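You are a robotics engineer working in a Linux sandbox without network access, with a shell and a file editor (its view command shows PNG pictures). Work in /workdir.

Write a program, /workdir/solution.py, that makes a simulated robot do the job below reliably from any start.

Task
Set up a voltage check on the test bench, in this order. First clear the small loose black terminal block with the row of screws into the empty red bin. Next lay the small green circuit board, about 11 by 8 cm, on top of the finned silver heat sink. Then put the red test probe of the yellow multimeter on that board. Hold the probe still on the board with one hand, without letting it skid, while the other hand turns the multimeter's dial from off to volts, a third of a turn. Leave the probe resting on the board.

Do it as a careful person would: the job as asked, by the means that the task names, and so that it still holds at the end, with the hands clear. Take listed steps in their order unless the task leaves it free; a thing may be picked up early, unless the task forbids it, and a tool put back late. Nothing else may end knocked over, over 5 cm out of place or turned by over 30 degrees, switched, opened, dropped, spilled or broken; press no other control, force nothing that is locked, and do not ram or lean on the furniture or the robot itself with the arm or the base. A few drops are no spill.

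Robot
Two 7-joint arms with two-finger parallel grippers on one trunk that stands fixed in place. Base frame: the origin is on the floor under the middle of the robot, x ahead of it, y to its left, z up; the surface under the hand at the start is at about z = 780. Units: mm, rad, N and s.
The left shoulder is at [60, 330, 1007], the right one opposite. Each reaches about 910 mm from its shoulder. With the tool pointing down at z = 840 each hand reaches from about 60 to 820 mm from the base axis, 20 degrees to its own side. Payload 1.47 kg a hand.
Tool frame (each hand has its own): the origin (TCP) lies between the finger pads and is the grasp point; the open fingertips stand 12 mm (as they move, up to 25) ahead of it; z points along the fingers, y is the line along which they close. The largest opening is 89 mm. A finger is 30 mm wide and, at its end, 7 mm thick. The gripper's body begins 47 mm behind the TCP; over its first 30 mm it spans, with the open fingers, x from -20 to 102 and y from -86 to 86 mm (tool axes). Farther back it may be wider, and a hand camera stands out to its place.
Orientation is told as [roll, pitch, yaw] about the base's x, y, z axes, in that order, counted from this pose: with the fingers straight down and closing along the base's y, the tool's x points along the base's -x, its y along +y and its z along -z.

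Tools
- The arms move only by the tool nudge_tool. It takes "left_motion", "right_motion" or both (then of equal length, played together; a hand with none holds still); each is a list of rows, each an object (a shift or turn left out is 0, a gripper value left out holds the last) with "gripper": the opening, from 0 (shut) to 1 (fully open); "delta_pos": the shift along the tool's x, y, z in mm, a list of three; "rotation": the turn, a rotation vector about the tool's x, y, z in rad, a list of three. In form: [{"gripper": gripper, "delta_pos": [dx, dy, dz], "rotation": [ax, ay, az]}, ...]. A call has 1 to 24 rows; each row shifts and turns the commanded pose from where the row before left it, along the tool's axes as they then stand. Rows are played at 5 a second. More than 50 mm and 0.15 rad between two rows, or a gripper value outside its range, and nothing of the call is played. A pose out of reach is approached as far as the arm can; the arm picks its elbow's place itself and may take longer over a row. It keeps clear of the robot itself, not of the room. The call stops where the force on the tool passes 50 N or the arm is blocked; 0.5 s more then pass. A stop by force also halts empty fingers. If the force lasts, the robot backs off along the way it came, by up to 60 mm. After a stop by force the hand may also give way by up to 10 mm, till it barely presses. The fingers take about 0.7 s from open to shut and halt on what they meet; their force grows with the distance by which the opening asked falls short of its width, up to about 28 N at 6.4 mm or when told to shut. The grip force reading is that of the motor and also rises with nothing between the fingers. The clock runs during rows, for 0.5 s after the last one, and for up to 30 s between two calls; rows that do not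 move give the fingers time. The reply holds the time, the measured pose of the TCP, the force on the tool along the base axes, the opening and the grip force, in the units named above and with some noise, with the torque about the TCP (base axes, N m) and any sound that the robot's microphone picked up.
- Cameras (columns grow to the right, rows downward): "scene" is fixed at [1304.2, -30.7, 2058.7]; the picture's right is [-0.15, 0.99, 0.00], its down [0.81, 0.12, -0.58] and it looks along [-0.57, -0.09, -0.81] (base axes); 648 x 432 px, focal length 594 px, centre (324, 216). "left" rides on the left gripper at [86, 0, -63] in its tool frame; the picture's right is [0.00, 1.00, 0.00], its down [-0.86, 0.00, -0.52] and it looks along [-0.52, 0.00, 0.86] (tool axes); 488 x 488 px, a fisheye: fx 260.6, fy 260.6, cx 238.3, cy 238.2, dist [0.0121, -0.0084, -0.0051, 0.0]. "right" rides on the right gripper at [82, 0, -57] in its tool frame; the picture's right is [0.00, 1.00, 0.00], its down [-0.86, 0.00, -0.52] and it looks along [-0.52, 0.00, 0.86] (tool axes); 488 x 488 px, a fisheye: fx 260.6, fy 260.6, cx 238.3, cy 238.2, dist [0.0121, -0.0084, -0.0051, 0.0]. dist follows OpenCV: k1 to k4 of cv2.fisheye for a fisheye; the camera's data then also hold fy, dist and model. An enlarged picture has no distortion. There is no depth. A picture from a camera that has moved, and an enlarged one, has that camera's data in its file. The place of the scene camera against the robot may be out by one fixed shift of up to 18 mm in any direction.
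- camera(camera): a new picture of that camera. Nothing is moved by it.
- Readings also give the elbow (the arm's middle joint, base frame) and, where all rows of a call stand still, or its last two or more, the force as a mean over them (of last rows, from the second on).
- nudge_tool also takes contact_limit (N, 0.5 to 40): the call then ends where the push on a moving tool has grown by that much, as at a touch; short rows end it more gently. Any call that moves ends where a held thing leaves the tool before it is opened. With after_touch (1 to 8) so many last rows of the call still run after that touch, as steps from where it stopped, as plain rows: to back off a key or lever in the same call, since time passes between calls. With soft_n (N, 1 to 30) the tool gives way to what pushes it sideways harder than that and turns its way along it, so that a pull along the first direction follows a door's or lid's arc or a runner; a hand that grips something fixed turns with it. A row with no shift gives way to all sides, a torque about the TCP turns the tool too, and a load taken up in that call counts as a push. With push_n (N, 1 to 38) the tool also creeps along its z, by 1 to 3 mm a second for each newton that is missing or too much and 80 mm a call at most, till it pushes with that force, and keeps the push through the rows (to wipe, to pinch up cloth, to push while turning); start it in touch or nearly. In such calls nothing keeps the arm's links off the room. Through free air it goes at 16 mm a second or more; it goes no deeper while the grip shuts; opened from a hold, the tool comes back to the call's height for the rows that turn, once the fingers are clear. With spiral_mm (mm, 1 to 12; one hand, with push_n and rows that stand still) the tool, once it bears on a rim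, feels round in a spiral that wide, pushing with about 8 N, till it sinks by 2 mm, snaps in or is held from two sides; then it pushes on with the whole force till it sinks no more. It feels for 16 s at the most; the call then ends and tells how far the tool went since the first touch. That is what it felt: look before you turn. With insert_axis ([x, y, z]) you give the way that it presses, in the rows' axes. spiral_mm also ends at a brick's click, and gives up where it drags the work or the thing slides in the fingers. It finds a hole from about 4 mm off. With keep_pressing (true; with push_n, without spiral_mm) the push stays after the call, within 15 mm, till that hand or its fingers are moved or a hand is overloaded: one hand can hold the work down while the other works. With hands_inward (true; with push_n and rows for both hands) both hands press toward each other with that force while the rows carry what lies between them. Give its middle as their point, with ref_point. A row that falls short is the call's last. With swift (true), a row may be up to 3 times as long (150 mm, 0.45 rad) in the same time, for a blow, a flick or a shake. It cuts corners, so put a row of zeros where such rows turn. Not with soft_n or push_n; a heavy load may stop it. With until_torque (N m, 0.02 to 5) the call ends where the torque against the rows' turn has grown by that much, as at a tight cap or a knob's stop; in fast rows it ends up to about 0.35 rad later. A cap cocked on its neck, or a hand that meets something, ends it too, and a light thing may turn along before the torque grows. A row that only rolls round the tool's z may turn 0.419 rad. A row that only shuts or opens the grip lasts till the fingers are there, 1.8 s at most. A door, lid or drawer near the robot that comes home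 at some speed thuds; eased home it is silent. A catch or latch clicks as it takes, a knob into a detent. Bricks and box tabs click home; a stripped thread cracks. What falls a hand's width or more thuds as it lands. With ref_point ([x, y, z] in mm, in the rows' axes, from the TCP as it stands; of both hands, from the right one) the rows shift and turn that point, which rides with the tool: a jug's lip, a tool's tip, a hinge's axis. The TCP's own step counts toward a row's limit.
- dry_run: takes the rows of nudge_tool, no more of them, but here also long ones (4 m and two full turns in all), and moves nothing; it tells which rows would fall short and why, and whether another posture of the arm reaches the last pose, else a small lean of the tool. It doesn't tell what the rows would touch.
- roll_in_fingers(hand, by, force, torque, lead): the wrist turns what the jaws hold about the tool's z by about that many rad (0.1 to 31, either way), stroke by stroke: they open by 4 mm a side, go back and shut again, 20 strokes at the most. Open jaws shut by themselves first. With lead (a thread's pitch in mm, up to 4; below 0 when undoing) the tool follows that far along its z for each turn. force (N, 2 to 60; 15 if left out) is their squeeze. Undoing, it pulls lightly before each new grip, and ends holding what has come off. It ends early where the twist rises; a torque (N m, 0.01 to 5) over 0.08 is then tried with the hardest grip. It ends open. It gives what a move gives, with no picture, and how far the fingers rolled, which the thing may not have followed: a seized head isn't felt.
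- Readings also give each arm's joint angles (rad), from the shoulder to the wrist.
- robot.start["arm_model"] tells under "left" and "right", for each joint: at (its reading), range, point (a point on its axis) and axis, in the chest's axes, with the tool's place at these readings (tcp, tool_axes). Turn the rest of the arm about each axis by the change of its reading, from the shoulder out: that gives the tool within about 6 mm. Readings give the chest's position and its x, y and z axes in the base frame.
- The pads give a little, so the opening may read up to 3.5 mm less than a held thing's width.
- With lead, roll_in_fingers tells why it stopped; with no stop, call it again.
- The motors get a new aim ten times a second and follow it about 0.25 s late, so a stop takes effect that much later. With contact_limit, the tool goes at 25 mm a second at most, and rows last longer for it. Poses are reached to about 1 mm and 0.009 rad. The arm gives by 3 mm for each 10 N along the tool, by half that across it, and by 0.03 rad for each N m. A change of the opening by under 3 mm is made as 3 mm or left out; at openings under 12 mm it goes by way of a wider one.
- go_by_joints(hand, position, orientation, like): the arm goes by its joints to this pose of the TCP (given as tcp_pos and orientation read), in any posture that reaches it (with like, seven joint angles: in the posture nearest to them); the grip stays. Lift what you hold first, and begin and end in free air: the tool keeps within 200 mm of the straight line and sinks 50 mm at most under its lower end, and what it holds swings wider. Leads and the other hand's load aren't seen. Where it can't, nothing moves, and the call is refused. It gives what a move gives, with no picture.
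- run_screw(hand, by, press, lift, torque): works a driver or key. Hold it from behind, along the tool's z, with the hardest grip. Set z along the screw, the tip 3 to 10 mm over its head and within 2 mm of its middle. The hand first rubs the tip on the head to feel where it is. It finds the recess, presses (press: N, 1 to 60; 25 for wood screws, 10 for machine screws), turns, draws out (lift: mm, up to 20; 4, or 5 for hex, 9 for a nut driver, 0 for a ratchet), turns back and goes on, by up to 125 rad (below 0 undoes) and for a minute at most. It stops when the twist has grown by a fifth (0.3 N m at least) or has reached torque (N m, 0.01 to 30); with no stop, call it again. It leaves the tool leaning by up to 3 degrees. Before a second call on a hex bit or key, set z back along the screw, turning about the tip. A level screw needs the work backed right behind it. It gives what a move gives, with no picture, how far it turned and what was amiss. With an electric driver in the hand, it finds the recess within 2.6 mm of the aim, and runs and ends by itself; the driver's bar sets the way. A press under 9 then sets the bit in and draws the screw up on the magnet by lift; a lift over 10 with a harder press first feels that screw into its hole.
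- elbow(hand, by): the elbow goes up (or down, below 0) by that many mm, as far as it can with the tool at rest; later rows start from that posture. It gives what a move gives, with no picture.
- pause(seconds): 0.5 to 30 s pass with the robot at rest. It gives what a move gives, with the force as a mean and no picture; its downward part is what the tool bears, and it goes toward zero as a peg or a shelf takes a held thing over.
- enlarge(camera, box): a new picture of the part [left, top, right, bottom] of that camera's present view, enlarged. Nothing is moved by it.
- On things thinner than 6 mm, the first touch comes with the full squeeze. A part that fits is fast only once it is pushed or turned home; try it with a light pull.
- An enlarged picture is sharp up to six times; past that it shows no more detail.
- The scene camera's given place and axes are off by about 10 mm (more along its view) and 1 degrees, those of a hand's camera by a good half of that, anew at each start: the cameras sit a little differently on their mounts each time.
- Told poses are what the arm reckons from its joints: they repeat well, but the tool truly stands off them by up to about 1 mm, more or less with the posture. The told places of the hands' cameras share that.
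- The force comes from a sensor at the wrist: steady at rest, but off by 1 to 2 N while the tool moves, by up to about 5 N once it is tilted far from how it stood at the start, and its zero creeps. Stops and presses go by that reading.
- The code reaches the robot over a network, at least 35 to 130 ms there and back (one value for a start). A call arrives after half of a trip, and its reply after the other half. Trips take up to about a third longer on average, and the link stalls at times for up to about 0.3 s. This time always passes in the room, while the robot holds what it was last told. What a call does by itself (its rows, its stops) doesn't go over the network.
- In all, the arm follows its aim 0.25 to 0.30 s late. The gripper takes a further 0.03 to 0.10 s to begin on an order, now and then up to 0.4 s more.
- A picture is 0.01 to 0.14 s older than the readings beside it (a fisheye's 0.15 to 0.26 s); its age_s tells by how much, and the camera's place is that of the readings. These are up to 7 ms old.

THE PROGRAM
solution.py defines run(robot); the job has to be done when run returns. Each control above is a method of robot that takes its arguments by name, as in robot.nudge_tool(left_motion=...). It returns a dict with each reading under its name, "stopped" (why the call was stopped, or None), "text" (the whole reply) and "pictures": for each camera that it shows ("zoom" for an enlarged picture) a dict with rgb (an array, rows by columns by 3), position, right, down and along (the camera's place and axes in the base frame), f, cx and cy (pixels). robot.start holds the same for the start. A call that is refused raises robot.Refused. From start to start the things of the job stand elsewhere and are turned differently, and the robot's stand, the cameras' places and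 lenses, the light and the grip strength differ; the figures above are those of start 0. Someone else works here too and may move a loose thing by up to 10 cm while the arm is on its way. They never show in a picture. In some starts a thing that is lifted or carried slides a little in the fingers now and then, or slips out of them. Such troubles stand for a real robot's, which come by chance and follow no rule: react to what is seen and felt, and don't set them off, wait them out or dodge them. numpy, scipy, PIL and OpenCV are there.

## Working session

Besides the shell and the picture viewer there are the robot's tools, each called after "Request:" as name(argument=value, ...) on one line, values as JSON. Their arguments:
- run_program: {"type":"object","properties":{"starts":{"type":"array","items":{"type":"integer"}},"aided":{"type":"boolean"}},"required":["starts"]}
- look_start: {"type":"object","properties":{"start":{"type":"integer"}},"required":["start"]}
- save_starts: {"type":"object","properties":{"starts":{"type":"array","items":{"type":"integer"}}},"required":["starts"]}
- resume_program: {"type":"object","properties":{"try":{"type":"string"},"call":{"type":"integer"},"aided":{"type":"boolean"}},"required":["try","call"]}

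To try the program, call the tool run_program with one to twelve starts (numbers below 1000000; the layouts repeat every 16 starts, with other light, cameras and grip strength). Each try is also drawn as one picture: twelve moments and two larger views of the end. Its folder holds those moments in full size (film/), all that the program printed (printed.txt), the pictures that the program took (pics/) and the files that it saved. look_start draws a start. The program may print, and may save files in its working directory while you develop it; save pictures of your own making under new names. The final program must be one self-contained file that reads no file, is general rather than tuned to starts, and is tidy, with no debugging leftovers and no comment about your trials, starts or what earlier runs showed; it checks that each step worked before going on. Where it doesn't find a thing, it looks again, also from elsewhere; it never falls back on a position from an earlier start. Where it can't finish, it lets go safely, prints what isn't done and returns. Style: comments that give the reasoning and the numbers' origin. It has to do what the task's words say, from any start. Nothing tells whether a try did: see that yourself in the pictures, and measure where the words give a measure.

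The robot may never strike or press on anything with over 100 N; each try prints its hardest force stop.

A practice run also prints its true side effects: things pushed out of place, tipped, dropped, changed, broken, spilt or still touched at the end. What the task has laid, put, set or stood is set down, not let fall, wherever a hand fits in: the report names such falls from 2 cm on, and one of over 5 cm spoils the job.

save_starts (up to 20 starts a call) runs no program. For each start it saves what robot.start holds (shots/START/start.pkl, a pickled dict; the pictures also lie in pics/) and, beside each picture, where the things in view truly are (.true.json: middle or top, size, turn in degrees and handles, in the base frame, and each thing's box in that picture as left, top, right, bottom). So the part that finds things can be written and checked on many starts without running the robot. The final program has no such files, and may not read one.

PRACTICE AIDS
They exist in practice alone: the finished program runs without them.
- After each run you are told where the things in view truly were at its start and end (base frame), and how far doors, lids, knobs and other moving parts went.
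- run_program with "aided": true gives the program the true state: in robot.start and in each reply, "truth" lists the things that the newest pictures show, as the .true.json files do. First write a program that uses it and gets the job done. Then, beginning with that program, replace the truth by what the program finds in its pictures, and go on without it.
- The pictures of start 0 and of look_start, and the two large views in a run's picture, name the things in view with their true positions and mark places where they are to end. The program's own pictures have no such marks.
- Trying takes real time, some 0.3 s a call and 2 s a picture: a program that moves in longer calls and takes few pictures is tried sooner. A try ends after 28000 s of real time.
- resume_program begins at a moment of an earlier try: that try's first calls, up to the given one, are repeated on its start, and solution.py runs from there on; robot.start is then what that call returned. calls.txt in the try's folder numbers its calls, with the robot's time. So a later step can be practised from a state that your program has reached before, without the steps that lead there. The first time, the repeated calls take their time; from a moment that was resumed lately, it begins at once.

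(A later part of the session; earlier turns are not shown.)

```bash
cd /workdir && cat src/f_arm.py src/g_plan.py
```

```text
# ----------------------------------------------------------------------------- moving an arm

UP = np.array([0.0, 0.0, 1.0])
STILL = {"delta_pos": [0, 0, 0]}  # a row that doesn't move
FINGERS_DOWN = np.diag([-1.0, 1.0, -1.0])  # the tool's axes at zero roll, pitch and yaw


class Setback(Exception):
    """A step went wrong; it may be tried again."""


@dataclass(frozen=True)
class Pose:
    """A pose of the TCP whose closing line is level. `lean` tips the fingers toward the
    side of the camera, which raises the camera and draws the wrist back the other way."""
    place: np.ndarray
    yaw: float
    lean: float = 0.0

    @cached_property
    def axes(self):
        return Rotation.from_euler("ZY", [self.yaw, self.lean], degrees=True).as_matrix() @ FINGERS_DOWN

    def moved(self, shift):
        return replace(self, place=self.place + shift)

    def at_height(self, z):
        return self.moved((z - self.place[2]) * UP)

    def hand(self, opening):
        return self.place + hand_surface(opening) @ self.axes.T


class Arm:
    """One arm with its hand and camera. Each move starts from the measured pose, so errors don't add up."""

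    def __init__(self, robot, hand):
        self.robot, self.hand, self.reply = robot, hand, robot.start
        self.side = 1 if hand == "left" else -1
        self.shoulder = np.array([60.0, 330.0 * self.side, 1007.0])
        self.home = Pose(np.array([400.0, 330.0 if hand == "left" else -450.0, 1060.0]), 60 * self.side)
        self.mount, self.calibrated = np.zeros(6), False
        self.last_view = None
        self.grip = None  # how it holds its load, while it has one

    def read(self, name):
        return np.array(self.reply[f"{self.hand}_{name}"], float)

    @property
    def axes(self):
        return Rotation.from_euler("xyz", self.read("orientation")).as_matrix() @ FINGERS_DOWN

    @property
    def pose(self):
        yaw, lean, _ = Rotation.from_matrix(self.axes @ FINGERS_DOWN).as_euler("ZYX", degrees=True)
        return Pose(self.read("tcp_pos"), yaw, lean)

    @property
    def opening(self):
        return float(self.read("opening"))

    def bearing(self, pose):
        x, y, _ = pose.place - self.shoulder
        return np.degrees(np.arctan2(y, x))

    def twist(self, pose):
        """The yaw counted outward from the arm's own plane. The last joint allows about 15 to 315."""
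        return (self.side * (pose.yaw - self.bearing(pose)) + 15) % 360 - 15

    def yaw_change(self, start, goal):
        """The turn between two poses, the way round that the last joint allows."""
        return self.side * (self.twist(goal) - self.twist(start)) + self.bearing(goal) - self.bearing(start)

    def strain(self, pose):
        """The cost of coming near the arm's limits, endless beyond them. By the arm model the
        wrist lies 247 mm behind the TCP and 76 mm off its axis, and gets 649 mm from the shoulder."""
        way = pose.place - 247 * pose.axes[:, 2] - self.shoulder
        along = way @ pose.axes[:, 2]
        stretch = np.hypot(np.sqrt(way @ way - along ** 2) - 76, along)
        off_middle = abs(self.twist(pose) - 165)
        return np.inf if stretch > 640 or off_middle > 138 else 1.5 * ramp(stretch, 605, 640) + 0.5 * ramp(off_middle, 115, 138)

    def overlooking(self, place, twist):
        """A high pose within reach from which the camera looks down on `place`."""
        pose = Pose(np.array([place[0], place[1], 1010.0]), 0, 15)
        pose = replace(pose, yaw=self.bearing(pose) + self.side * np.clip(twist, 50, 280))
        while self.strain(pose) > 1 and np.linalg.norm(pose.place - self.shoulder) > 500:
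            pose = pose.moved(-10 * direction(self.bearing(pose)))
        return pose

    def shape(self, pose, opening):
        """Points on the hand and its load."""
        return np.vstack([pose.hand(opening)] + ([outline(self.grip.load(pose))] if self.grip else []))

    def between(self, start, goal, step, swing=8):
        """Poses on the straight way to `goal`, at most `step` mm and `swing` degrees apart."""
        shift, turn, lean = goal.place - start.place, self.yaw_change(start, goal), goal.lean - start.lean
        count = max(1, int(np.ceil(max(np.linalg.norm(shift) / step, np.hypot(turn, lean) / swing))))
        return [Pose(start.place + t * shift, start.yaw + t * turn, start.lean + t * lean)
                for t in np.arange(1, count + 1) / count]

    def rows(self, goals, step, swing=8):
        rows, last, axes = [], self.pose, self.axes
        for goal in goals:
            for pose in self.between(last, goal, step, swing):
                rows.append({"delta_pos": ((pose.place - last.place) @ axes).tolist(),
                             "rotation": Rotation.from_matrix(axes.T @ pose.axes).as_rotvec().tolist()})
                last, axes = pose, pose.axes
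        return rows

    def play(self, rows, **options):
        """Plays rows in calls of 24; tells why it stopped, if it did."""
        for first in range(0, len(rows), 24):
            self.reply = self.robot.nudge_tool(**{f"{self.hand}_motion": rows[first:first + 24]}, **options)
            if self.reply["stopped"]:
                return self.reply["stopped"]
        return None

    def can_reach(self, *goals):
        reply = self.robot.dry_run(**{f"{self.hand}_motion": self.rows(goals, 250, 60)[:24]})
        return "fall short" not in reply["text"]

    def go(self, *goals, opening=None, step=45):
        """Moves through free air; a last still row lets the lagging arm settle."""
        rows = self.rows(goals, step) + [STILL]
        if opening is not None:
            rows[0]["gripper"] = opening / FULL_OPENING
        stopped = self.play(rows)
        if not stopped and np.linalg.norm(self.pose.place - goals[-1].place) > 2.5:
            stopped = self.play(self.rows(goals[-1:], step) + [STILL])
        if stopped or np.linalg.norm(self.pose.place - goals[-1].place) > 8:
            raise Setback(f"the {self.hand} arm didn't get where it should ({stopped or 'out of reach'})")

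    def feel(self, goal, step):
        """Moves slowly, till 4 N (twice the moving sensor's error) are met; tells whether they were."""
        return bool(self.play(self.rows([goal], step), contact_limit=4))

    def set_fingers(self, opening):
        self.play([{"gripper": opening / FULL_OPENING}, STILL, STILL])

    def unfold(self):
        """Takes the arm home in the posture that `twist` assumes: elbow out, last joint mid-range."""
        try:
            self.reply = self.robot.go_by_joints(hand=self.hand, position=self.home.place.tolist(),
                                                 orientation=[0, 0, np.radians(self.home.yaw)],
                                                 like=[1.5, -0.7, -0.9, 2.1, -0.55, 1.4, -1.7])
        except self.robot.Refused:
            self.go(self.home)

    def view(self, picture):
        return View(picture, self.mount, self.pose.place, self.axes, self.opening, self.grip and self.grip.load(self.pose))

    def look(self):
        self.last_view = self.view(self.robot.camera(camera=self.hand)["pictures"][self.hand])
        return self.last_view

    def look_closely(self, point):
        """An enlarged picture of 100 px around a point of the last one; it is sharp up to six times."""
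        view = self.last_view
        column, row = np.clip(view.project(point), 50, min(view.rgb.shape[:2]) - 50).astype(int).tolist()
        box = [column - 50, row - 50, column + 50, row + 50]
        return self.view(self.robot.enlarge(camera=self.hand, box=box)["pictures"]["zoom"])


# ----------------------------------------------------------------------------- choosing grips and places

PAD = 30.0  # a finger's width


@dataclass(frozen=True)
class Grip:
    """A way to hold a kind of thing: the hand's yaw against its heading, the hand's lean, how
    far from its middle the pads sit, and the room that the open jaws leave it. With a `skew`
    the hand comes down askew, to fit a tight place, and the jaws swing the thing into line."""
    kind: Kind
    turn: float
    lean: float = 0.0
    shift: float = 0.0
    spare: float = 22.0
    skew: float = 0.0

    @property
    def width(self):
        return self.kind.size[0 if self.turn % 180 == 90 else 1]

    @property
    def span(self):
        """How much of the opening the thing takes up before the jaws shut."""
        skew = np.radians(abs(self.skew))
        return self.width / np.cos(skew) + PAD * np.tan(skew)

    @property
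    def opening(self):
        return min(FULL_OPENING, round(self.span + self.spare))

    @property
    def price(self):
        """Upright, square, central grips with room to spare hold best."""
        return abs(self.lean) / 25 + abs(self.skew) / 15 + abs(self.shift) / 35 + (22 - self.opening + self.span) / 15

    @property
    def sole(self):
        """The fingers' height above the thing's foot; less on a thin thing, to get past its widest part."""
        return min(4, self.kind.size[2] / 5)

    @cached_property
    def contact(self):
        """Where the pads' touch begins and ends at half the thing's height, counted from the
        TCP the way that the fingers lean. Leaning pads reach down with one corner only."""
        lean, depth = np.radians(abs(self.lean)), self.kind.size[2] / 2 - self.sole
        first = tip_ahead(self.width) * np.sin(lean) - PAD / 2 * np.cos(lean) - depth * np.tan(lean)
        return first, first + min(PAD / np.cos(lean), 2 * depth / max(np.sin(2 * lean), 1e-9))

    @property
    def overlap(self):
        """How much of the pads' touch lies on the thing."""
        touch = np.ptp(self.contact)
        return min(touch, touch / 2 + self.kind.size[1 if self.turn % 180 == 90 else 0] / 2 - abs(self.shift))

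    @cached_property
    def offset(self):
        """The TCP in the thing's frame."""
        lean = np.radians(abs(self.lean))
        height = self.sole + tip_ahead(self.width) * np.cos(lean) + PAD / 2 * np.sin(lean)
        return (self.shift + np.sign(self.lean) * np.mean(self.contact)) * direction(self.turn) + height * UP

    def pose(self, thing):
        """The hand's pose while it holds `thing`."""
        return Pose(thing.world(self.offset), thing.heading + self.turn, self.lean)

    def load(self, pose):
        """Where the thing is while the hand holds it at `pose`."""
        thing = Thing(self.kind, pose.place, pose.yaw - self.turn)
        return replace(thing, foot=thing.world(-self.offset))

    def taking(self, thing):
        """The hand's pose to take `thing`, which will swing about the pads by the skew."""
        pads = self.shift * direction(self.turn)
        swung = Thing(self.kind, thing.world(pads), thing.heading + self.skew)
        return self.pose(replace(swung, foot=swung.world(-pads)))

    def holds(self, opening):
        """The pads give, so the reading may be 3.5 mm short; a little more for noise."""
        return abs(opening - self.width) < 5


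@cache
def grips(kind):
    """All grips that leave 5 mm a side and get a fair part of the pads on the thing, cheapest first."""
    choices = product((0, 90, 180, 270), (-20, -10, 0, 10, 17, 24, 30, 36), (0, -12, 12, -24, 24, -34, 34, -43, 43),
                      (22, 12), (0, -15, 15, -30, 30))
    every = [Grip(kind, *choice) for choice in choices]
    return sorted((grip for grip in every if grip.opening - grip.span >= 10 and grip.overlap >= min(kind.size[2] * 0.6, 20)),
                  key=lambda grip: grip.price)


def outline(thing):
    return thing.world(box_surface(*thing.kind.box, 8))


@dataclass(frozen=True)
class Plan:
    cost: float
    arm: Arm
    grip: Grip
    goal: Thing


def hand_cost(arm, pose, opening, relief):
    """The cost of having the hand at a pose, and of looking down at that place from above."""
    strain = max(arm.strain(pose), arm.strain(pose.moved(90 * UP)))
    return strain if np.isinf(strain) else strain + relief.crowding(pose.hand(opening))


def roomiest(goals, relief):
    """The best 200 goals once the room for the thing itself is priced in.
    A goal is a pair of a price and the thing as it would lie there."""
    goals = [(price + relief.crowding(outline(goal) + 12 * UP), goal) for price, goal in goals]
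    return sorted(goals, key=lambda pair: pair[0])[:200]


def rank_goals(arm, grip, start, goals, relief):
    """Plans for setting a thing down that is held with the hand at `start`, cheapest first."""
    plans = []
    for price, goal in goals:
        end = grip.pose(goal)
        cost = price + hand_cost(arm, end, grip.opening, relief) + abs(arm.yaw_change(start, end)) / 250
        plans.append(Plan(cost, arm, grip, goal))
    return sorted(plans, key=lambda plan: plan.cost)


def best_plan(arms, thing, goals, relief, failed):
    """The cheapest way to take `thing` and set it down at one of the goals, or None.
    Grips like those of the `failed` plans cost extra."""
    picks, least = [], np.inf
    for grip, arm in product(grips(thing.kind), arms):
        if grip.price > least + 4:
            break
        cost = grip.price + hand_cost(arm, grip.taking(thing), grip.opening, relief)
        cost += sum(1.5 for old in failed if (old.arm, old.grip.turn, old.grip.shift) == (arm, grip.turn, grip.shift))
        picks.append((cost, arm, grip))
        least = min(least, cost)
    goals, plans = roomiest(goals, relief), []
    for cost, arm, grip in sorted(picks, key=lambda pick: pick[0])[:40]:
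        if cost >= min((plan.cost for plan in plans), default=np.inf) + 0.3:
            break
        plans += [replace(plan, cost=cost + plan.cost) for plan in rank_goals(arm, grip, grip.taking(thing), goals, relief)[:2]]
    for plan in sorted(plans, key=lambda plan: plan.cost)[:10]:
        start, end = plan.grip.taking(thing), plan.grip.pose(plan.goal)
        way = start.moved(90 * UP), start, start.moved(90 * UP), end.moved(90 * UP), end
        if np.isfinite(plan.cost) and plan.arm.can_reach(*way):
            return plan
    return None


def in_bin(things):
    """Places for the block on the bin's floor, the nearer its middle the better."""
    home = things[BIN]
    return [(np.hypot(x / 2, y) / 40, Thing(BLOCK, home.world((x, y, BIN_FLOOR)), home.heading + turn))
            for x, y, turn in product((-50, -25, 0, 25, 50), (-30, -15, 0, 15, 30), range(0, 360, 30))]


def on_sink(things):
    """Places for the board: centred on the sink, and better along it than across."""
    sink = things[SINK]
    return [(turn % 180 / 45, Thing(BOARD, sink.world((0, 0, SINK.size[2])), sink.heading + turn))
            for turn in range(0, 360, 90)]


def on_board(things):
    """Places for the probe, centred on the board. Its lead comes up over the bench's edge from
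    the meter's side; with its rear end pointing there, the lead's pull can't roll or swing it."""
    board = things[BOARD]
    middle = board.world((0, 0, BOARD.size[2]))
    x, y, _ = middle - things[METER].world((-200, -100, 0))
    trailing = np.degrees(np.arctan2(y, x))
    return [(abs(wrap(heading - trailing)) / 200, Thing(PROBE, middle - PROBE.nose / 4 * direction(heading), heading))
            for heading in board.heading + np.arange(0, 360, 15)]


def on_bench(kind, front_edge):
    """Places on the bare bench, well behind its edge, that the right hand reaches upright."""
    return [(0.0, Thing(kind, np.array([x, y, BENCH]), heading)) for x, y, heading
            in product(np.arange(front_edge + 80, 700, 40), range(-480, 40, 40), range(0, 360, 60))]
```

```bash
cd /workdir && cat src/h_job.py; cat tmp/dbg.py
```

```text
# ----------------------------------------------------------------------------- the job

ATTEMPTS = 6
HOVER = 100.0  # a look from this far above a grip shows the thing whole, with 100 mm around it

# Between them, these poses (x, y, z, yaw, lean) show all that the hands reach, from all sides.
SURVEY = {"left": [(430, 150, 1040, 10, 15), (520, 40, 1020, 70, 15), (660, 130, 1020, 165, 25), (520, 280, 1020, 260, 15)],
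          "right": [(420, -480, 1040, -35, 15), (430, -170, 1040, 0, 15), (560, -200, 1020, -90, 15), (700, -340, 1020, -180, 25)]}
RESTS_ON = {BLOCK: (BOARD, SINK), BOARD: (SINK,), PROBE: (BOARD, SINK), BIN: (), SINK: (), METER: ()}
DIAL = Kind("dial", (39, 39, 24))  # stands on the meter's face
PRESS = 4.0  # N on the held probe: many times its lead's pull, and gentle on the board


def pointer_angle(view, meter):
    """Degrees from V, anticlockwise, of the white line on the dial; None if it doesn't show.
    The line runs from 3 to 15 mm off the dial's axis. Its own slant is the surer measure."""
    flat = Grid((-18, -18), (18, 18), 0.25)
    top = meter.world(flat.at(METER.size[2] + DIAL.size[2]) + (DIAL_OFFSET, 0, 0))
    light = cv2.GaussianBlur(view.sample(view.rgb.min(-1).astype(np.float32), top), (0, 0), 1.5)
    # Sheen on the knob is broad; the line is what an opening by 5 mm takes away.
    line = (light - ndimage.grey_opening(light, 21)) * (np.linalg.norm(flat.xy, axis=-1) < 17)
    blobs, count = ndimage.label(line > 0.5 * line.max())
    if not count:
        return None
    points = flat.xy[blobs == 1 + np.argmax(ndimage.sum(line, blobs, range(1, count + 1)))]
    spreads, axes = np.linalg.eigh(np.cov(points.T))
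    outward = axes[:, 1] @ points.mean(0)
    if not (2.2 < np.sqrt(spreads[1]) < 5 and spreads[1] > 5 * spreads[0] and abs(outward) > 4):
        return None
    x, y = axes[:, 1] * np.sign(outward)
    return float(np.degrees(np.arctan2(y, x)))


class Job:
    """The steps of the job, and what is known of the bench as they go."""

    def __init__(self, robot):
        self.robot = robot
        self.left, self.right = Arm(robot, "left"), Arm(robot, "right")
        self.things = {}
        self.clutter = None

    # ---- looking

    def survey(self, aside):
        """Pictures of the whole bench from both hands, taken `aside` mm from the usual poses."""
        views = []
        for arm in (self.left, self.right):
            self.park(self.other(arm))
            self.park(arm)
            own = []
            for x, y, z, yaw, lean in SURVEY[arm.hand]:
                arm.go(Pose(np.array([x, y + aside, z], float), yaw, lean), opening=FULL_OPENING)
                own.append(arm.look())
            if not arm.calibrated:
                arm.calibrated = calibrate(own, Grid((300, -750), (950, 480), 1.25))
            views += own
        return views

    def get_bearings(self):
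        """Calibrates the cameras, finds the job's things and maps what else is in the way."""
        views = [arm.view(self.robot.start["pictures"][arm.hand]) for arm in (self.left, self.right)]
        for arm in (self.left, self.right):
            arm.unfold()
        for aside in (0, 50, -50):
            latest = self.survey(aside)
            views += latest
            missing = [kind.name for kind in RESTS_ON if kind not in self.things and not self.spot(kind, latest, AREA)]
            missing += [f"{arm.hand} hand's fingers" for arm in (self.left, self.right) if not arm.calibrated]
            if not missing:
                break
        else:
            raise Setback("can't see the " + ", ".join(missing))
        self.clutter = Clutter(views)
        for view in views:
            self.clutter.carve(view, self.things.values())

    def ground(self, kind, place):
        """The height at which a thing of this kind would come to rest at that place."""
        return max([BENCH] + [thing.top for base, thing in self.things.items()
                              if base in RESTS_ON[kind] and thing.covers(place, 0)])

    def spot(self, kind, views, grid):
        """Seeks a thing in the pictures, on the bench and on all that it may lie on; notes it if found."""
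        known = [self.things[kind].foot[2]] if kind in self.things else []
        levels = {BENCH, *known, *(self.things[base].top for base in RESTS_ON[kind] if base in self.things and known)}
        found = [thing for level in levels for thing in search(kind, views, grid, level)
                 if thing.match > kind.least and level in (self.ground(kind, thing.foot), *known)]
        if found:
            self.things[kind] = max(found, key=lambda thing: thing.match)
        return bool(found)

    def find(self, kind, arm):
        """Finds a thing anew: from where the hand is, then from higher up, then all over the bench."""
        last = self.things[kind].foot
        nearby = Grid(last[:2] - 140, last[:2] + 140, 2.5)  # someone may have moved it by 100 mm
        for twist in (None, arm.twist(arm.pose), 180, 90):
            if twist is not None:
                self.travel(arm, arm.overlooking(last, twist))
            view = arm.look()
            if self.spot(kind, [view], nearby):
                self.clutter.carve(view, self.lying())
                return self.things[kind]
        if not arm.grip and not self.other(arm).grip and self.spot(kind, self.survey(25), AREA):
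            return self.things[kind]
        raise Setback(f"can't find the {kind.name}")

    def confirm(self, kind, arm):
        """Whether a thing still is where it was, as far as the hand leaves it in sight; refines its place."""
        old = self.things[kind]
        new = refine(old, [arm.look()])
        same = (new.seen > 0.25 and new.match > kind.least * new.seen
                and np.linalg.norm(new.foot - old.foot) < 8 and abs(new.heading - old.heading) < 8)
        if same and new.seen > 0.6:
            self.things[kind] = new
        return same

    def lying(self, but=None):
        """The known things that aren't in a hand."""
        held = [arm.grip.kind for arm in (self.left, self.right) if arm.grip]
        return [thing for kind, thing in self.things.items() if kind is not but and kind not in held]

    def relief(self, but=None):
        return self.clutter.relief(self.lying(but))

    # ---- moving

    def other(self, arm):
        return self.right if arm is self.left else self.left

    def travel(self, arm, goal, opening=None):
        """Up, across and down. A load goes as low as is safe, so that it wouldn't fall far."""
        relief, start = self.relief(), arm.pose
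        widest = round(max(arm.opening, opening or 0))
        level = max(pose.place[2] + relief.depths(arm.shape(pose, widest))[-1]
                    for pose in [start] + arm.between(start, goal, 15)) + (10 if arm.grip else 35)
        arm.go(start.at_height(max(level, start.place[2])), goal.at_height(max(level, goal.place[2])), goal,
               opening=opening, step=25 if arm.grip else 45)

    def park(self, arm):
        if np.linalg.norm(arm.pose.place - arm.home.place) > 10:
            arm.go(arm.pose.at_height(max(arm.pose.place[2], 1000)), arm.home)

    def close_on(self, arm, grip, thing):
        """Lowers the open hand around a thing, feeling for anything in the way, and shuts it."""
        pose = grip.taking(thing)
        arm.go(pose.at_height(arm.pose.place[2]))
        arm.feel(pose, 4)
        if arm.pose.place[2] > pose.place[2] + 3:
            raise Setback(f"the hand met something on its way down to the {thing.kind.name}")
        arm.set_fingers(0)
        if not grip.holds(arm.opening):
            arm.set_fingers(grip.opening)
            raise Setback(f"the fingers missed the {thing.kind.name}")
        arm.grip = grip

    def take(self, arm, grip):
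        """Grips a thing, after a last look from just above it."""
        kind = grip.kind
        self.travel(arm, grip.taking(self.things[kind]).moved((kind.size[2] + 25) * UP), grip.opening)
        if not self.confirm(kind, arm):
            raise Setback(f"the {kind.name} was moved")
        self.close_on(arm, grip, self.things[kind])

    def lift(self, arm):
        """Takes the load off its ground, and draws it out sideways if something overhangs it."""
        arm.go(arm.pose.moved(8 * UP), step=4)
        relief, start = self.relief(), arm.pose

        def cost(shift):
            end = start.moved(shift)
            brushing = max(relief.crowding(pose.hand(round(arm.opening))) for pose in arm.between(start, end, 10))
            return relief.crowding(outline(arm.grip.load(end)) + 20 * UP) + brushing + np.linalg.norm(shift) / 40

        if relief.depths(outline(arm.grip.load(start)) + 20 * UP)[1] > 0:
            shift = min([0 * UP] + [way * direction(heading) for way in range(20, 121, 20) for heading in range(0, 360, 20)], key=cost)
            if arm.feel(start.moved(shift), 5):
                raise Setback(f"the {arm.grip.kind.name} is caught")

    def set_down(self, arm, goal):
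        """Lowers the load onto its place till it is felt to bear, and only then lets go."""
        pose = arm.grip.pose(goal)
        self.travel(arm, pose.moved(25 * UP))
        touched = arm.feel(pose.moved(-8 * UP), 2)
        if not arm.grip.holds(arm.opening):
            raise Setback(f"the {goal.kind.name} slipped out")
        if not touched:
            raise Setback(f"nothing bears the {goal.kind.name} there")
        self.let_go(arm)

    def let_go(self, arm):
        """Opens the hand, notes where its load should now lie, and rises to look at it."""
        grip, arm.grip = arm.grip, None
        thing = grip.load(arm.pose)
        self.things[grip.kind] = replace(thing, foot=np.array([*thing.foot[:2], self.ground(grip.kind, thing.foot)]))
        arm.set_fingers(grip.opening)
        arm.go(arm.pose.moved(30 * UP), step=10)
        arm.go(arm.pose.at_height(grip.pose(self.things[grip.kind]).place[2] + HOVER))

    def recover(self, arm):
        """After a setback: puts a load down on free bench, and gets the hand clear."""
        if arm.grip and arm.grip.holds(arm.opening):
            try:
                relief = self.relief()
                spots = [(np.linalg.norm(goal.foot - arm.pose.place) / 200, goal)
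                         for _, goal in on_bench(arm.grip.kind, self.clutter.front_edge)]
                self.set_down(arm, rank_goals(arm, arm.grip, arm.pose, roomiest(spots, relief), relief)[0].goal)
            except Setback:
                arm.feel(arm.pose.at_height(BENCH), 4)
        if arm.grip:
            self.let_go(arm)
        elif arm.pose.place[2] < BENCH + 130:
            arm.go(arm.pose.at_height(BENCH + 130))

    def persist(self, attempt, arms):
        """Repeats a step till it works, and leaves these hands clear after each setback."""
        for left_over in reversed(range(ATTEMPTS)):
            try:
                return attempt()
            except Setback as setback:
                print("Setback:", setback)
                for arm in arms:
                    self.recover(arm)
                if not left_over:
                    raise

    # ---- the steps

    def plan_move(self, kind, goals, arms, failed):
        """Plans a move. Where no one grip suits both ends, it plans a stop on free bench instead."""
        thing, relief = self.things[kind], self.relief(but=kind)
        plan = best_plan(arms, thing, goals(self.things), relief, failed)
        if not plan or plan.cost > 5:
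            stop = best_plan(arms, thing, on_bench(kind, self.clutter.front_edge), relief, failed)
            if stop and (not plan or stop.cost < plan.cost - 2):
                return stop, False
        if not plan:
            raise Setback(f"no hand reaches the {kind.name}")
        return plan, True

    def aim(self, arm, base, goals, goal):
        """Stops short of the goal, where the load doesn't hide its base, and checks that the base hasn't moved."""
        for _ in range(3):
            pose = arm.grip.pose(goal)
            self.travel(arm, pose.moved(80 * direction(pose.yaw)).at_height(max(pose.place[2], self.things[base].top + 20) + 55))
            old = self.things[base]
            if not self.confirm(base, arm):
                self.find(base, arm)
            new = self.things[base]
            if np.linalg.norm(new.foot - old.foot) < 20 and abs(wrap(new.heading - old.heading, base.period)) < 10:
                return replace(goal, foot=goal.foot + new.foot - old.foot)
            relief = self.relief()
            plan = rank_goals(arm, arm.grip, arm.pose, roomiest(goals(self.things), relief), relief)[0]
            if plan.cost > 6:
                break
            goal = plan.goal
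        raise Setback(f"the {base.name} was moved to where this grip can't follow")

    def move(self, kind, base, goals, is_done, arms):
        """Moves a thing onto or into its base, and goes on only once a picture shows it there."""
        failed = []

        def attempt():
            # The plan from afar tells from where to look; the plan after that look is the one to follow.
            for _ in range(3):
                old = self.things[kind]
                plan, _ = self.plan_move(kind, goals, arms, failed)
                self.park(self.other(plan.arm))
                self.travel(plan.arm, plan.grip.taking(old).moved(HOVER * UP), plan.grip.opening)
                if np.linalg.norm(self.find(kind, plan.arm).foot - old.foot) < 15:
                    break
            if is_done():
                return
            plan, direct = self.plan_move(kind, goals, [plan.arm], failed)
            arm = plan.arm
            failed.append(plan)
            self.take(arm, plan.grip)
            failed.pop()
            self.lift(arm)
            self.set_down(arm, self.aim(arm, base, goals, plan.goal) if direct else plan.goal)
            self.find(kind, arm)
            if not is_done():
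                raise Setback(f"the {kind.name} isn't in its place yet")

        self.persist(attempt, arms)

    def block_in_bin(self):
        return self.things[BIN].covers(outline(self.things[BLOCK]), 0).all()

    def board_on_sink(self):
        board, sink = self.things[BOARD], self.things[SINK]
        return board.foot[2] == sink.top and np.linalg.norm((board.foot - sink.foot)[:2]) < 15

    def probe_on_board(self):
        probe, board = self.things[PROBE], self.things[BOARD]
        return probe.foot[2] == board.top and board.covers(probe.foot, -18)

    def clear_block(self):
        self.move(BLOCK, BIN, in_bin, self.block_in_bin, [self.right])

    def lay_board(self):
        self.move(BOARD, SINK, on_sink, self.board_on_sink, [self.right])

    def lay_probe(self):
        self.move(PROBE, BOARD, on_board, self.probe_on_board, [self.right, self.left])

    def hold_probe(self):
        """The right hand grips the probe as it lies and keeps pressing it onto the board."""
        arm = self.right
        self.park(self.left)
        for _ in range(3):
            probe, relief = self.things[PROBE], self.relief(but=PROBE)
            grip = min((Grip(PROBE, turn) for turn in (0, 180)), key=lambda grip: (
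                hand_cost(arm, grip.pose(probe), grip.opening, relief) + abs(arm.yaw_change(arm.pose, grip.pose(probe))) / 250))
            self.travel(arm, grip.pose(probe).moved(HOVER * UP), grip.opening)
            self.find(PROBE, arm)
            if self.probe_on_board():
                break
            self.lay_probe()
        self.take(arm, grip)
        if arm.play([STILL] * 10, push_n=PRESS, keep_pressing=True) or not self.probe_is_held():
            raise Setback("the probe doesn't bear on the board")

    def probe_is_held(self):
        """Whether the right hand still has the probe, at the height of the board."""
        arm = self.right
        arm.reply = self.robot.pause(seconds=0.5)
        return arm.grip.holds(arm.opening) and abs(arm.grip.load(arm.pose).foot[2] - self.things[BOARD].top) < 4

    def read_dial(self):
        """Looks at the meter from above; returns its dial as a thing that points the way its white line does."""
        arm = self.left
        for twist in (200, 160, 240, 120):
            old = self.things[METER]
            above = Pose(old.world((DIAL_OFFSET, 0, METER.size[2] + DIAL.size[2] + HOVER)), 0)
            self.travel(arm, replace(above, yaw=arm.bearing(above) + twist), Grip(DIAL, 0).opening)
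            meter = self.find(METER, arm)
            foot = meter.world((DIAL_OFFSET, 0, METER.size[2]))
            angle = pointer_angle(arm.look_closely(foot + DIAL.size[2] * UP), meter)
            if angle is not None and np.linalg.norm(meter.foot - old.foot) < 30:
                return Thing(DIAL, foot, meter.heading + angle), angle
        raise Setback("can't read the dial")

    def turn_dial(self):
        """Turns the dial till its line is seen to point at V. The meter is loose and may turn along a little."""
        arm = self.left
        for _ in range(4):
            dial, angle = self.read_dial()
            if abs(angle) < 5:
                return
            relief = self.relief()
            turned = replace(dial, heading=dial.heading - angle)
            # The knob is round, so any grip will do whose whole turn is clear and within the wrist's range.
            def cost(grip):
                start, end = grip.pose(dial), grip.pose(turned)
                if abs(arm.yaw_change(start, end) + angle) > 1:
                    return np.inf
                return (max(hand_cost(arm, pose, grip.opening, relief) for pose in [start] + arm.between(start, end, 99, 20))
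                        + abs(arm.yaw_change(arm.pose, start)) / 250)
            grip = min((Grip(DIAL, turn) for turn in range(0, 360, 15)), key=cost)
            self.travel(arm, grip.pose(dial).moved((DIAL.size[2] + 25) * UP), grip.opening)
            if not self.confirm(METER, arm):
                continue
            if not self.probe_is_held():
                raise Setback("the probe isn't held any more")
            self.close_on(arm, grip, replace(dial, foot=self.things[METER].world((DIAL_OFFSET, 0, METER.size[2]))))
            arm.grip = None
            try:
                arm.go(replace(arm.pose, yaw=arm.pose.yaw - angle))
            finally:
                arm.set_fingers(grip.opening)
        raise Setback("the dial doesn't settle at V")

    def switch_to_volts(self):
        def attempt():
            self.hold_probe()
            self.turn_dial()

        self.persist(attempt, [self.left, self.right])

    def leave_probe(self):
        self.let_go(self.right)
        self.find(PROBE, self.right)
        if not self.probe_on_board():
            self.lay_probe()


def run(robot):
    job = Job(robot)
    steps = [("find the things on the bench", job.get_bearings),
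             ("put the terminal block into the bin", job.clear_block),
             ("lay the board on the heat sink", job.lay_board),
             ("put the red probe on the board", job.lay_probe),
             ("turn the dial to volts while the probe is held", job.switch_to_volts),
             ("leave the probe resting on the board", job.leave_probe)]
    for number, (_, step) in enumerate(steps):
        try:
            step()
        except (Setback, robot.Refused) as reason:
            print(f"Stopped: {reason}. Not done: " + "; ".join(name for name, _ in steps[number:]))
            break
    else:
        print("Done.")
    for arm in (job.left, job.right):
        try:
            if job.clutter:
                job.recover(arm)
            job.park(arm)
        except (Setback, robot.Refused) as reason:
            print(f"The {arm.hand} hand isn't home: {reason}")


# ---- development only
import time as _time, json as _json, traceback as _tb
_run = run
_LOG = []
def _fmt(v):
    if isinstance(v, Thing): return f"{v.kind.name.split()[-1]}({v.foot[0]:.0f},{v.foot[1]:.0f},{v.foot[2]:.0f},{wrap(v.heading):.0f} m{v.match:.2f} s{v.seen:.2f})"
    if isinstance(v, Pose): return f"({v.place[0]:.0f},{v.place[1]:.0f},{v.place[2]:.1f},{wrap(v.yaw):.0f},{v.lean:.0f})"
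    if isinstance(v, Grip): return f"G(t{v.turn} l{v.lean} s{v.shift} k{v.skew} o{v.opening:.0f})"
    if isinstance(v, Plan): return f"P({v.cost:.1f} {v.arm.hand} {_fmt(v.grip)} {_fmt(v.goal)})"
    if isinstance(v, Arm): return v.hand
    if isinstance(v, Kind): return v.name.split()[-1]
    if isinstance(v, (tuple, list)): return "[" + " ".join(_fmt(x) for x in v[:4]) + "]"
    if isinstance(v, (float, np.floating)): return f"{v:.1f}"
    if isinstance(v, (bool, np.bool_, int, str)) or v is None: return str(v)
    return "."
_STATE = dict(n=0, t=0, pics=0)
def _log(s): _LOG.append(f"{_STATE['t']:6.1f} #{_STATE['n']} {s}")
def _trace(cls, name, extra=None):
    f = getattr(cls, name, None)
    if f is None: return
    def g(self, *a, **k):
        try: r = f(self, *a, **k)
        except Exception as e:
            _log(f"{name} {_fmt(a)} !! {e}"); raise
        _log(f"{name} {_fmt(a)} -> {_fmt(r)} {extra(self, a) if extra else ''}")
        return r
    setattr(cls, name, g)
for _n in ("plan_move", "find", "aim", "lift", "read_dial", "probe_is_held", "recover", "draw_out"): _trace(Job, _n)
_trace(Job, "confirm", lambda s, a: _fmt(_STATE.get("refined")))
_trace(Job, "get_bearings", lambda s, a: " ".join(_fmt(t) for t in s.things.values()))
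for _n in ("feel", "set_fingers"): _trace(Arm, _n, lambda s, a: f"{s.hand} at {_fmt(s.pose)} o{s.opening:.1f} F{s.read('ft_force')}")
_refine = refine
def refine(*a, **k):
    _STATE["refined"] = r = _refine(*a, **k); return r
class _Spy:
    def __init__(self, robot): self._r = robot
    def __getattr__(self, n):
        f = getattr(self._r, n)
        if n in ("start", "Refused"): return f
        def g(**k):
            _STATE["n"] += 1
            r = f(**k); _STATE["t"] = r.get("t", _STATE["t"]) or _STATE["t"]
            if n in ("camera", "enlarge"): _STATE["pics"] += 1; _log(f"picture {_STATE['pics']} {n} {k.get('camera')}")
            if r.get("stopped") and "changed by as much" not in r["stopped"]: _log("STOP " + r["stopped"])
            if n == "dry_run" and "fall short" in r["text"]: _log("DRY " + r["text"][:200])
            for line in r["text"].splitlines():
                if "sound" in line.lower() or "heard" in line.lower(): _log("SOUND " + line[:150])
            return r
        return g
def run(robot):
    try: _run(_Spy(robot))
    except Exception: print(_tb.format_exc()[-900:])
    finally:
        open("log.txt", "w").write("\n".join(_LOG) + "\n"); print(f"t={_STATE['t']:.0f} calls={_STATE['n']} pics={_STATE['pics']}")
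```

Request:
run_program(starts=[48,49,51,55,57,60], aided=true)

```text
start 48: the program ran to its end; ended at 335 s after 192 calls; force stops 1, the hardest at 50 N; side effects: none; picture: runs/011_start48/film.png
truly, at the start (base frame, mm): terminal block middle [778.0, -232.0, 792.0], turned 146.0 degrees; red reject bin top [507.0, -589.0, 784.0], turned 97.0 degrees; control board middle [620.0, -260.0, 790.0], turned 0.0 degrees; heat sink middle [504.0, -211.0, 798.0], turned -2.0 degrees; test probe middle [408.0, -184.0, 787.0], turned 103.0 degrees; multimeter dial middle [463.0, 221.0, 833.0], turned to 0.0 degrees (shut 0.0, open 240.0); load bank handwheel middle [540.0, 83.0, 828.0], turned to 0.0 degrees (shut 0.0, open 180.0); test probe middle [514.0, -76.0, 787.0], turned -85.0 degrees
truly, at the end (base frame, mm): terminal block middle [508.0, -587.0, 796.0], turned -84.0 degrees; red reject bin top [507.0, -590.0, 784.0], turned 97.0 degrees; control board middle [512.0, -216.0, 826.0], turned 87.0 degrees; heat sink middle [504.0, -211.0, 798.0], turned -2.0 degrees; test probe middle [494.0, -247.0, 843.0], turned -67.0 degrees; multimeter dial middle [463.0, 219.0, 833.0], turned to 120.2 degrees (shut 0.0, open 240.0); multimeter middle [477.0, 222.0, 800.0], turned -78.0 degrees; parts bin middle [507.0, -590.0, 817.0], turned 97.0 degrees; load bank handwheel middle [540.0, 83.0, 828.0], turned to 0.0 degrees (shut 0.0, open 180.0); bit case middle [680.0, 505.0, 794.0], turned -85.0 degrees; probe lead middle [367.0, 118.0, 693.0]
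truly, parts that move: multimeter dial turns from 0 (shut) to 240 (open) degrees: 0 at the start, 0 to 120.3 on the way, 120.2 at the end; load bank handwheel turns from 0 (shut) to 180 (open) degrees: 0 at the start, 0 to 0 on the way, 0 at the end; bench breaker lever turns from 0 (shut) to 60 (open) degrees: 60 at the start, 60 to 60 on the way, 60 at the end; circuit breaker lever turns from 0 (shut) to 50 (open) degrees: -0 at the start, -0 to -0 on the way, -0 at the end
Setback: the right arm didn't get where it should (stopped in row 19 (right hand): the held thing left the tool; the commanded pose is now the measured one)
Setback: the right arm didn't get where it should (stopped in row 10 (right hand): the held thing left the tool; the commanded pose is now the measured one)
Setback: the right arm didn't get where it should (stopped in row 3 (right hand): the held thing left the tool; the commanded pose is now the measured one)
Setback: the probe doesn't bear on the board
Done.
t=335 calls=192 pics=49

start 49: the program ran to its end; ended at 188 s after 105 calls; force stops 0; side effects: none; picture: runs/011_start49/film.png
truly, at the start (base frame, mm): terminal block middle [846.0, -384.0, 792.0], turned 166.0 degrees; red reject bin top [552.0, -609.0, 784.0], turned -22.0 degrees; control board middle [670.0, -260.0, 790.0], turned 0.0 degrees; heat sink middle [475.0, -200.0, 798.0], turned -34.0 degrees; test probe middle [477.0, 15.0, 787.0], turned 86.0 degrees; multimeter dial middle [513.0, 220.0, 833.0], turned to 0.0 degrees (shut 0.0, open 240.0); load bank handwheel middle [590.0, 83.0, 828.0], turned to 0.0 degrees (shut 0.0, open 180.0); multimeter middle [528.0, 224.0, 800.0], turned -78.0 degrees; test probe middle [564.0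, -76.0, 787.0], turned -85.0 degrees; probe lead middle [417.0, 118.0, 693.0]; bench breaker lever middle [700.0, 246.0, 877.0], turned to 60.0 degrees (shut 0.0, open 60.0)
truly, at the end (base frame, mm): terminal block middle [556.0, -612.0, 796.0], turned 158.0 degrees; red reject bin top [552.0, -609.0, 784.0], turned -22.0 degrees; control board middle [474.0, -202.0, 826.0], turned 56.0 degrees; heat sink middle [475.0, -200.0, 798.0], turned -34.0 degrees; test probe middle [481.0, -207.0, 843.0], turned -63.0 degrees; multimeter dial middle [513.0, 220.0, 833.0], turned to 119.5 degrees (shut 0.0, open 240.0); multimeter middle [527.0, 223.0, 800.0], turned -79.0 degrees; parts bin middle [552.0, -609.0, 817.0], turned -22.0 degrees; load bank handwheel middle [590.0, 83.0, 828.0], turned to 0.0 degrees (shut 0.0, open 180.0); probe lead middle [417.0, 118.0, 693.0]
truly, parts that move: multimeter dial turns from 0 (shut) to 240 (open) degrees: 0 at the start, 0 to 119.6 on the way, 119.5 at the end; load bank handwheel turns from 0 (shut) to 180 (open) degrees: 0 at the start, 0 to 0 on the way, 0 at the end; bench breaker lever turns from 0 (shut) to 60 (open) degrees: 60 at the start, 60 to 60 on the way, 60 at the end; meter box power switch turns from 0 (shut) to 60 (open) degrees: 60 at the start, 60 to 60 on the way, 60 at the end
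Done.
t=188 calls=105 pics=28

start 51: the program ran to its end; ended at 295 s after 306 calls; force stops 0; side effects: none; picture: runs/011_start51/film.png
truly, at the start (base frame, mm): terminal block middle [779.0, -365.0, 792.0], turned -11.0 degrees; red reject bin top [545.0, -496.0, 784.0], turned 70.0 degrees; control board middle [640.0, -217.0, 790.0], turned -2.0 degrees; heat sink middle [459.0, -196.0, 798.0], turned -105.0 degrees; test probe middle [686.0, 130.0, 787.0], turned 20.0 degrees; multimeter dial middle [463.0, 270.0, 833.0], turned to 0.0 degrees (shut 0.0, open 240.0); load bank handwheel middle [540.0, 133.0, 828.0], turned to 0.0 degrees (shut 0.0, open 180.0); multimeter middle [478.0, 274.0, 800.0], turned -78.0 degrees; test probe middle [514.0, -26.0, 787.0], turned -85.0 degrees; bench breaker lever middle [650.0, 296.0, 877.0], turned to 60.0 degrees (shut 0.0, open 60.0); probe lead middle [390.0, 159.0, 693.0]; probe lead middle [367.0, 169.0, 693.0]; parts bin middle [545.0, -496.0, 817.0], turned 70.0 degrees; scope probe middle [618.0, -106.0, 787.0], turned -82.0 degrees
truly, at the end (base frame, mm): terminal block middle [546.0, -502.0, 796.0], turned 70.0 degrees; red reject bin top [545.0, -496.0, 784.0], turned 70.0 degrees; control board middle [457.0, -196.0, 826.0], turned -15.0 degrees; heat sink middle [459.0, -196.0, 798.0], turned -105.0 degrees; test probe middle [490.0, -79.0, 788.0], turned 0.0 degrees; multimeter dial middle [463.0, 270.0, 833.0], turned to 0.0 degrees (shut 0.0, open 240.0); multimeter middle [478.0, 274.0, 800.0], turned -78.0 degrees; parts bin middle [545.0, -496.0, 817.0], turned 70.0 degrees; bench breaker lever middle [650.0, 296.0, 877.0], turned to 60.0 degrees (shut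 0.0, open 60.0); load bank handwheel middle [540.0, 133.0, 828.0], turned to 0.0 degrees (shut 0.0, open 180.0); probe lead middle [365.0, 169.0, 692.0]; bit case middle [680.0, 555.0, 794.0], turned -85.0 degrees
truly, parts that move: multimeter dial turns from 0 (shut) to 240 (open) degrees: 0 at the start, 0 to 0 on the way, 0 at the end; load bank handwheel turns from 0 (shut) to 180 (open) degrees: 0 at the start, 0 to 0 on the way, 0 at the end; bench breaker lever turns from 0 (shut) to 60 (open) degrees: 60 at the start, 60 to 60 on the way, 60 at the end; meter box range dial turns from 0 (shut) to 240 (open) degrees: 0 at the start, 0 to 0 on the way, 0 at the end; meter box power switch turns from 0 (shut) to 60 (open) degrees: 60 at the start, 60 to 60 on the way, 60 at the end
Setback: the fingers missed the terminal block
Setback: the red probe isn't in its place yet
Setback: the red probe isn't in its place yet
Setback: the red probe isn't in its place yet
Setback: the red probe isn't in its place yet
Setback: the red probe isn't in its place yet
Setback: the red probe isn't in its place yet
Stopped: the red probe isn't in its place yet. Not done: put the red probe on the board; turn the dial to volts while the probe is held; leave the probe resting on the board
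t=295 calls=306 pics=37

start 55: the program ran to its end; ended at 245 s after 140 calls; force stops 0; side effects: probe red on the floor; picture: runs/011_start55/film.png
truly, at the start (base frame, mm): terminal block middle [572.0, -349.0, 792.0], turned 3.0 degrees; red reject bin top [456.0, -554.0, 784.0], turned 43.0 degrees; control board middle [620.0, -260.0, 790.0], turned 0.0 degrees; heat sink middle [439.0, -221.0, 798.0], turned 159.0 degrees; test probe middle [711.0, 79.0, 787.0], turned 34.0 degrees; multimeter dial middle [463.0, 220.0, 833.0], turned to 0.0 degrees (shut 0.0, open 240.0); load bank handwheel middle [540.0, 83.0, 828.0], turned to 0.0 degrees (shut 0.0, open 180.0); test probe middle [514.0, -76.0, 787.0], turned -85.0 degrees; multimeter middle [478.0, 224.0, 800.0], turned -78.0 degrees; probe lead middle [401.0, 99.0, 705.0]; bench breaker lever middle [650.0, 246.0, 877.0], turned to 60.0 degrees (shut 0.0, open 60.0); probe lead middle [368.0, 119.0, 693.0]; scope probe middle [618.0, -156.0, 787.0], turned -82.0 degrees; parts bin middle [456.0, -554.0, 817.0], turned 43.0 degrees; scope lead middle [803.0, -12.0, 919.0]
truly, at the end (base frame, mm): terminal block middle [451.0, -561.0, 796.0], turned -49.0 degrees; red reject bin top [456.0, -554.0, 784.0], turned 43.0 degrees; control board middle [446.0, -219.0, 826.0], turned 69.0 degrees; heat sink middle [439.0, -221.0, 798.0], turned 159.0 degrees; multimeter dial middle [461.0, 220.0, 833.0], turned to 118.5 degrees (shut 0.0, open 240.0); parts bin middle [456.0, -554.0, 817.0], turned 43.0 degrees; multimeter middle [476.0, 223.0, 800.0], turned -79.0 degrees; bench breaker lever middle [650.0, 246.0, 877.0], turned to 60.0 degrees (shut 0.0, open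 60.0); load bank handwheel middle [540.0, 83.0, 828.0], turned to 0.0 degrees (shut 0.0, open 180.0); bit case middle [680.0, 505.0, 794.0], turned -85.0 degrees; probe lead middle [367.0, 118.0, 692.0]
truly, parts that move: multimeter dial turns from 0 (shut) to 240 (open) degrees: 0 at the start, 0 to 118.9 on the way, 118.5 at the end; load bank handwheel turns from 0 (shut) to 180 (open) degrees: 0 at the start, 0 to 0 on the way, 0 at the end; bench breaker lever turns from 0 (shut) to 60 (open) degrees: 60 at the start, 60 to 60 on the way, 60 at the end; meter box range dial turns from 0 (shut) to 240 (open) degrees: 0 at the start, 0 to 0 on the way, 0 at the end; meter box power switch turns from 0 (shut) to 60 (open) degrees: 60 at the start, 60 to 60 on the way, 60 at the end; circuit breaker lever turns from 0 (shut) to 50 (open) degrees: -0 at the start, -0 to -0 on the way, -0 at the end
Stopped: can't find the red probe. Not done: leave the probe resting on the board
t=245 calls=140 pics=39

start 57: the program ran to its end; ended at 221 s after 134 calls; force stops 0; side effects: none; picture: runs/011_start57/film.png
truly, at the start (base frame, mm): terminal block middle [637.0, -252.0, 792.0], turned -39.0 degrees; red reject bin top [581.0, -441.0, 784.0], turned 5.0 degrees; control board middle [670.0, -160.0, 790.0], turned 0.0 degrees; heat sink middle [441.0, -65.0, 798.0], turned -168.0 degrees; test probe middle [457.0, 23.0, 787.0], turned -3.0 degrees; multimeter dial middle [513.0, 320.0, 833.0], turned to 0.0 degrees (shut 0.0, open 240.0); load bank handwheel middle [590.0, 183.0, 828.0], turned to 0.0 degrees (shut 0.0, open 180.0); multimeter middle [528.0, 324.0, 800.0], turned -78.0 degrees; test probe middle [564.0, 24.0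, 787.0], turned -85.0 degrees
truly, at the end (base frame, mm): terminal block middle [586.0, -442.0, 796.0], turned 5.0 degrees; red reject bin top [581.0, -441.0, 784.0], turned 5.0 degrees; control board middle [442.0, -67.0, 826.0], turned 102.0 degrees; heat sink middle [441.0, -65.0, 798.0], turned -168.0 degrees; test probe middle [445.0, -71.0, 843.0], turned -61.0 degrees; multimeter dial middle [514.0, 318.0, 833.0], turned to 120.8 degrees (shut 0.0, open 240.0); multimeter middle [529.0, 321.0, 800.0], turned -78.0 degrees; parts bin middle [581.0, -441.0, 817.0], turned 5.0 degrees; load bank handwheel middle [590.0, 183.0, 828.0], turned to 0.0 degrees (shut 0.0, open 180.0); bench breaker lever middle [700.0, 346.0, 877.0], turned to 60.0 degrees (shut 0.0, open 60.0); probe lead middle [418.0, 217.0, 693.0]; test probe middle [564.0, 24.0, 787.0], turned -85.0 degrees
truly, parts that move: multimeter dial turns from 0 (shut) to 240 (open) degrees: 0 at the start, 0 to 120.8 on the way, 120.8 at the end; load bank handwheel turns from 0 (shut) to 180 (open) degrees: 0 at the start, 0 to 0 on the way, 0 at the end; bench breaker lever turns from 0 (shut) to 60 (open) degrees: 60 at the start, 60 to 60 on the way, 60 at the end
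Setback: the terminal block was moved
Setback: the right arm didn't get where it should (stopped in row 8 (right hand): the held thing left the tool; the commanded pose is now the measured one)
Done.
t=221 calls=134 pics=35

start 60: the program ran to its end; ended at 188 s after 104 calls; force stops 0; side effects: none; picture: runs/011_start60/film.png
truly, at the start (base frame, mm): terminal block middle [692.0, -430.0, 792.0], turned -53.0 degrees; red reject bin top [502.0, -580.0, 784.0], turned 30.0 degrees; control board middle [620.0, -260.0, 790.0], turned 0.0 degrees; heat sink middle [445.0, -230.0, 798.0], turned -57.0 degrees; test probe middle [506.0, 32.0, 788.0], turned 12.0 degrees; multimeter dial middle [463.0, 220.0, 833.0], turned to 0.0 degrees (shut 0.0, open 240.0); load bank handwheel middle [540.0, 83.0, 828.0], turned to 0.0 degrees (shut 0.0, open 180.0); parts bin middle [502.0, -580.0, 817.0], turned 30.0 degrees; test probe middle [515.0, -76.0, 787.0], turned -85.0 degrees; multimeter middle [478.0, 224.0, 800.0], turned -78.0 degrees
truly, at the end (base frame, mm): terminal block middle [502.0, -581.0, 796.0], turned 0.0 degrees; red reject bin top [502.0, -580.0, 784.0], turned 30.0 degrees; control board middle [443.0, -232.0, 826.0], turned 33.0 degrees; heat sink middle [445.0, -230.0, 798.0], turned -57.0 degrees; test probe middle [448.0, -239.0, 843.0], turned -55.0 degrees; multimeter dial middle [462.0, 220.0, 833.0], turned to 118.9 degrees (shut 0.0, open 240.0); multimeter middle [477.0, 223.0, 800.0], turned -79.0 degrees; parts bin middle [502.0, -580.0, 817.0], turned 30.0 degrees; bench breaker lever middle [650.0, 246.0, 877.0], turned to 60.0 degrees (shut 0.0, open 60.0); load bank handwheel middle [540.0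, 83.0, 828.0], turned to 0.0 degrees (shut 0.0, open 180.0); bit case middle [680.0, 505.0, 794.0], turned -85.0 degrees; probe lead middle [364.0, 111.0, 694.0]
truly, parts that move: multimeter dial turns from 0 (shut) to 240 (open) degrees: 0 at the start, 0 to 119.1 on the way, 118.9 at the end; load bank handwheel turns from 0 (shut) to 180 (open) degrees: 0 at the start, 0 to 0 on the way, 0 at the end; bench breaker lever turns from 0 (shut) to 60 (open) degrees: 60 at the start, 60 to 60 on the way, 60 at the end; meter box range dial turns from 0 (shut) to 240 (open) degrees: 0 at the start, 0 to 0 on the way, 0 at the end; meter box power switch turns from 0 (shut) to 60 (open) degrees: 60 at the start, 60 to 60 on the way, 60 at the end
Done.
t=188 calls=104 pics=28
```

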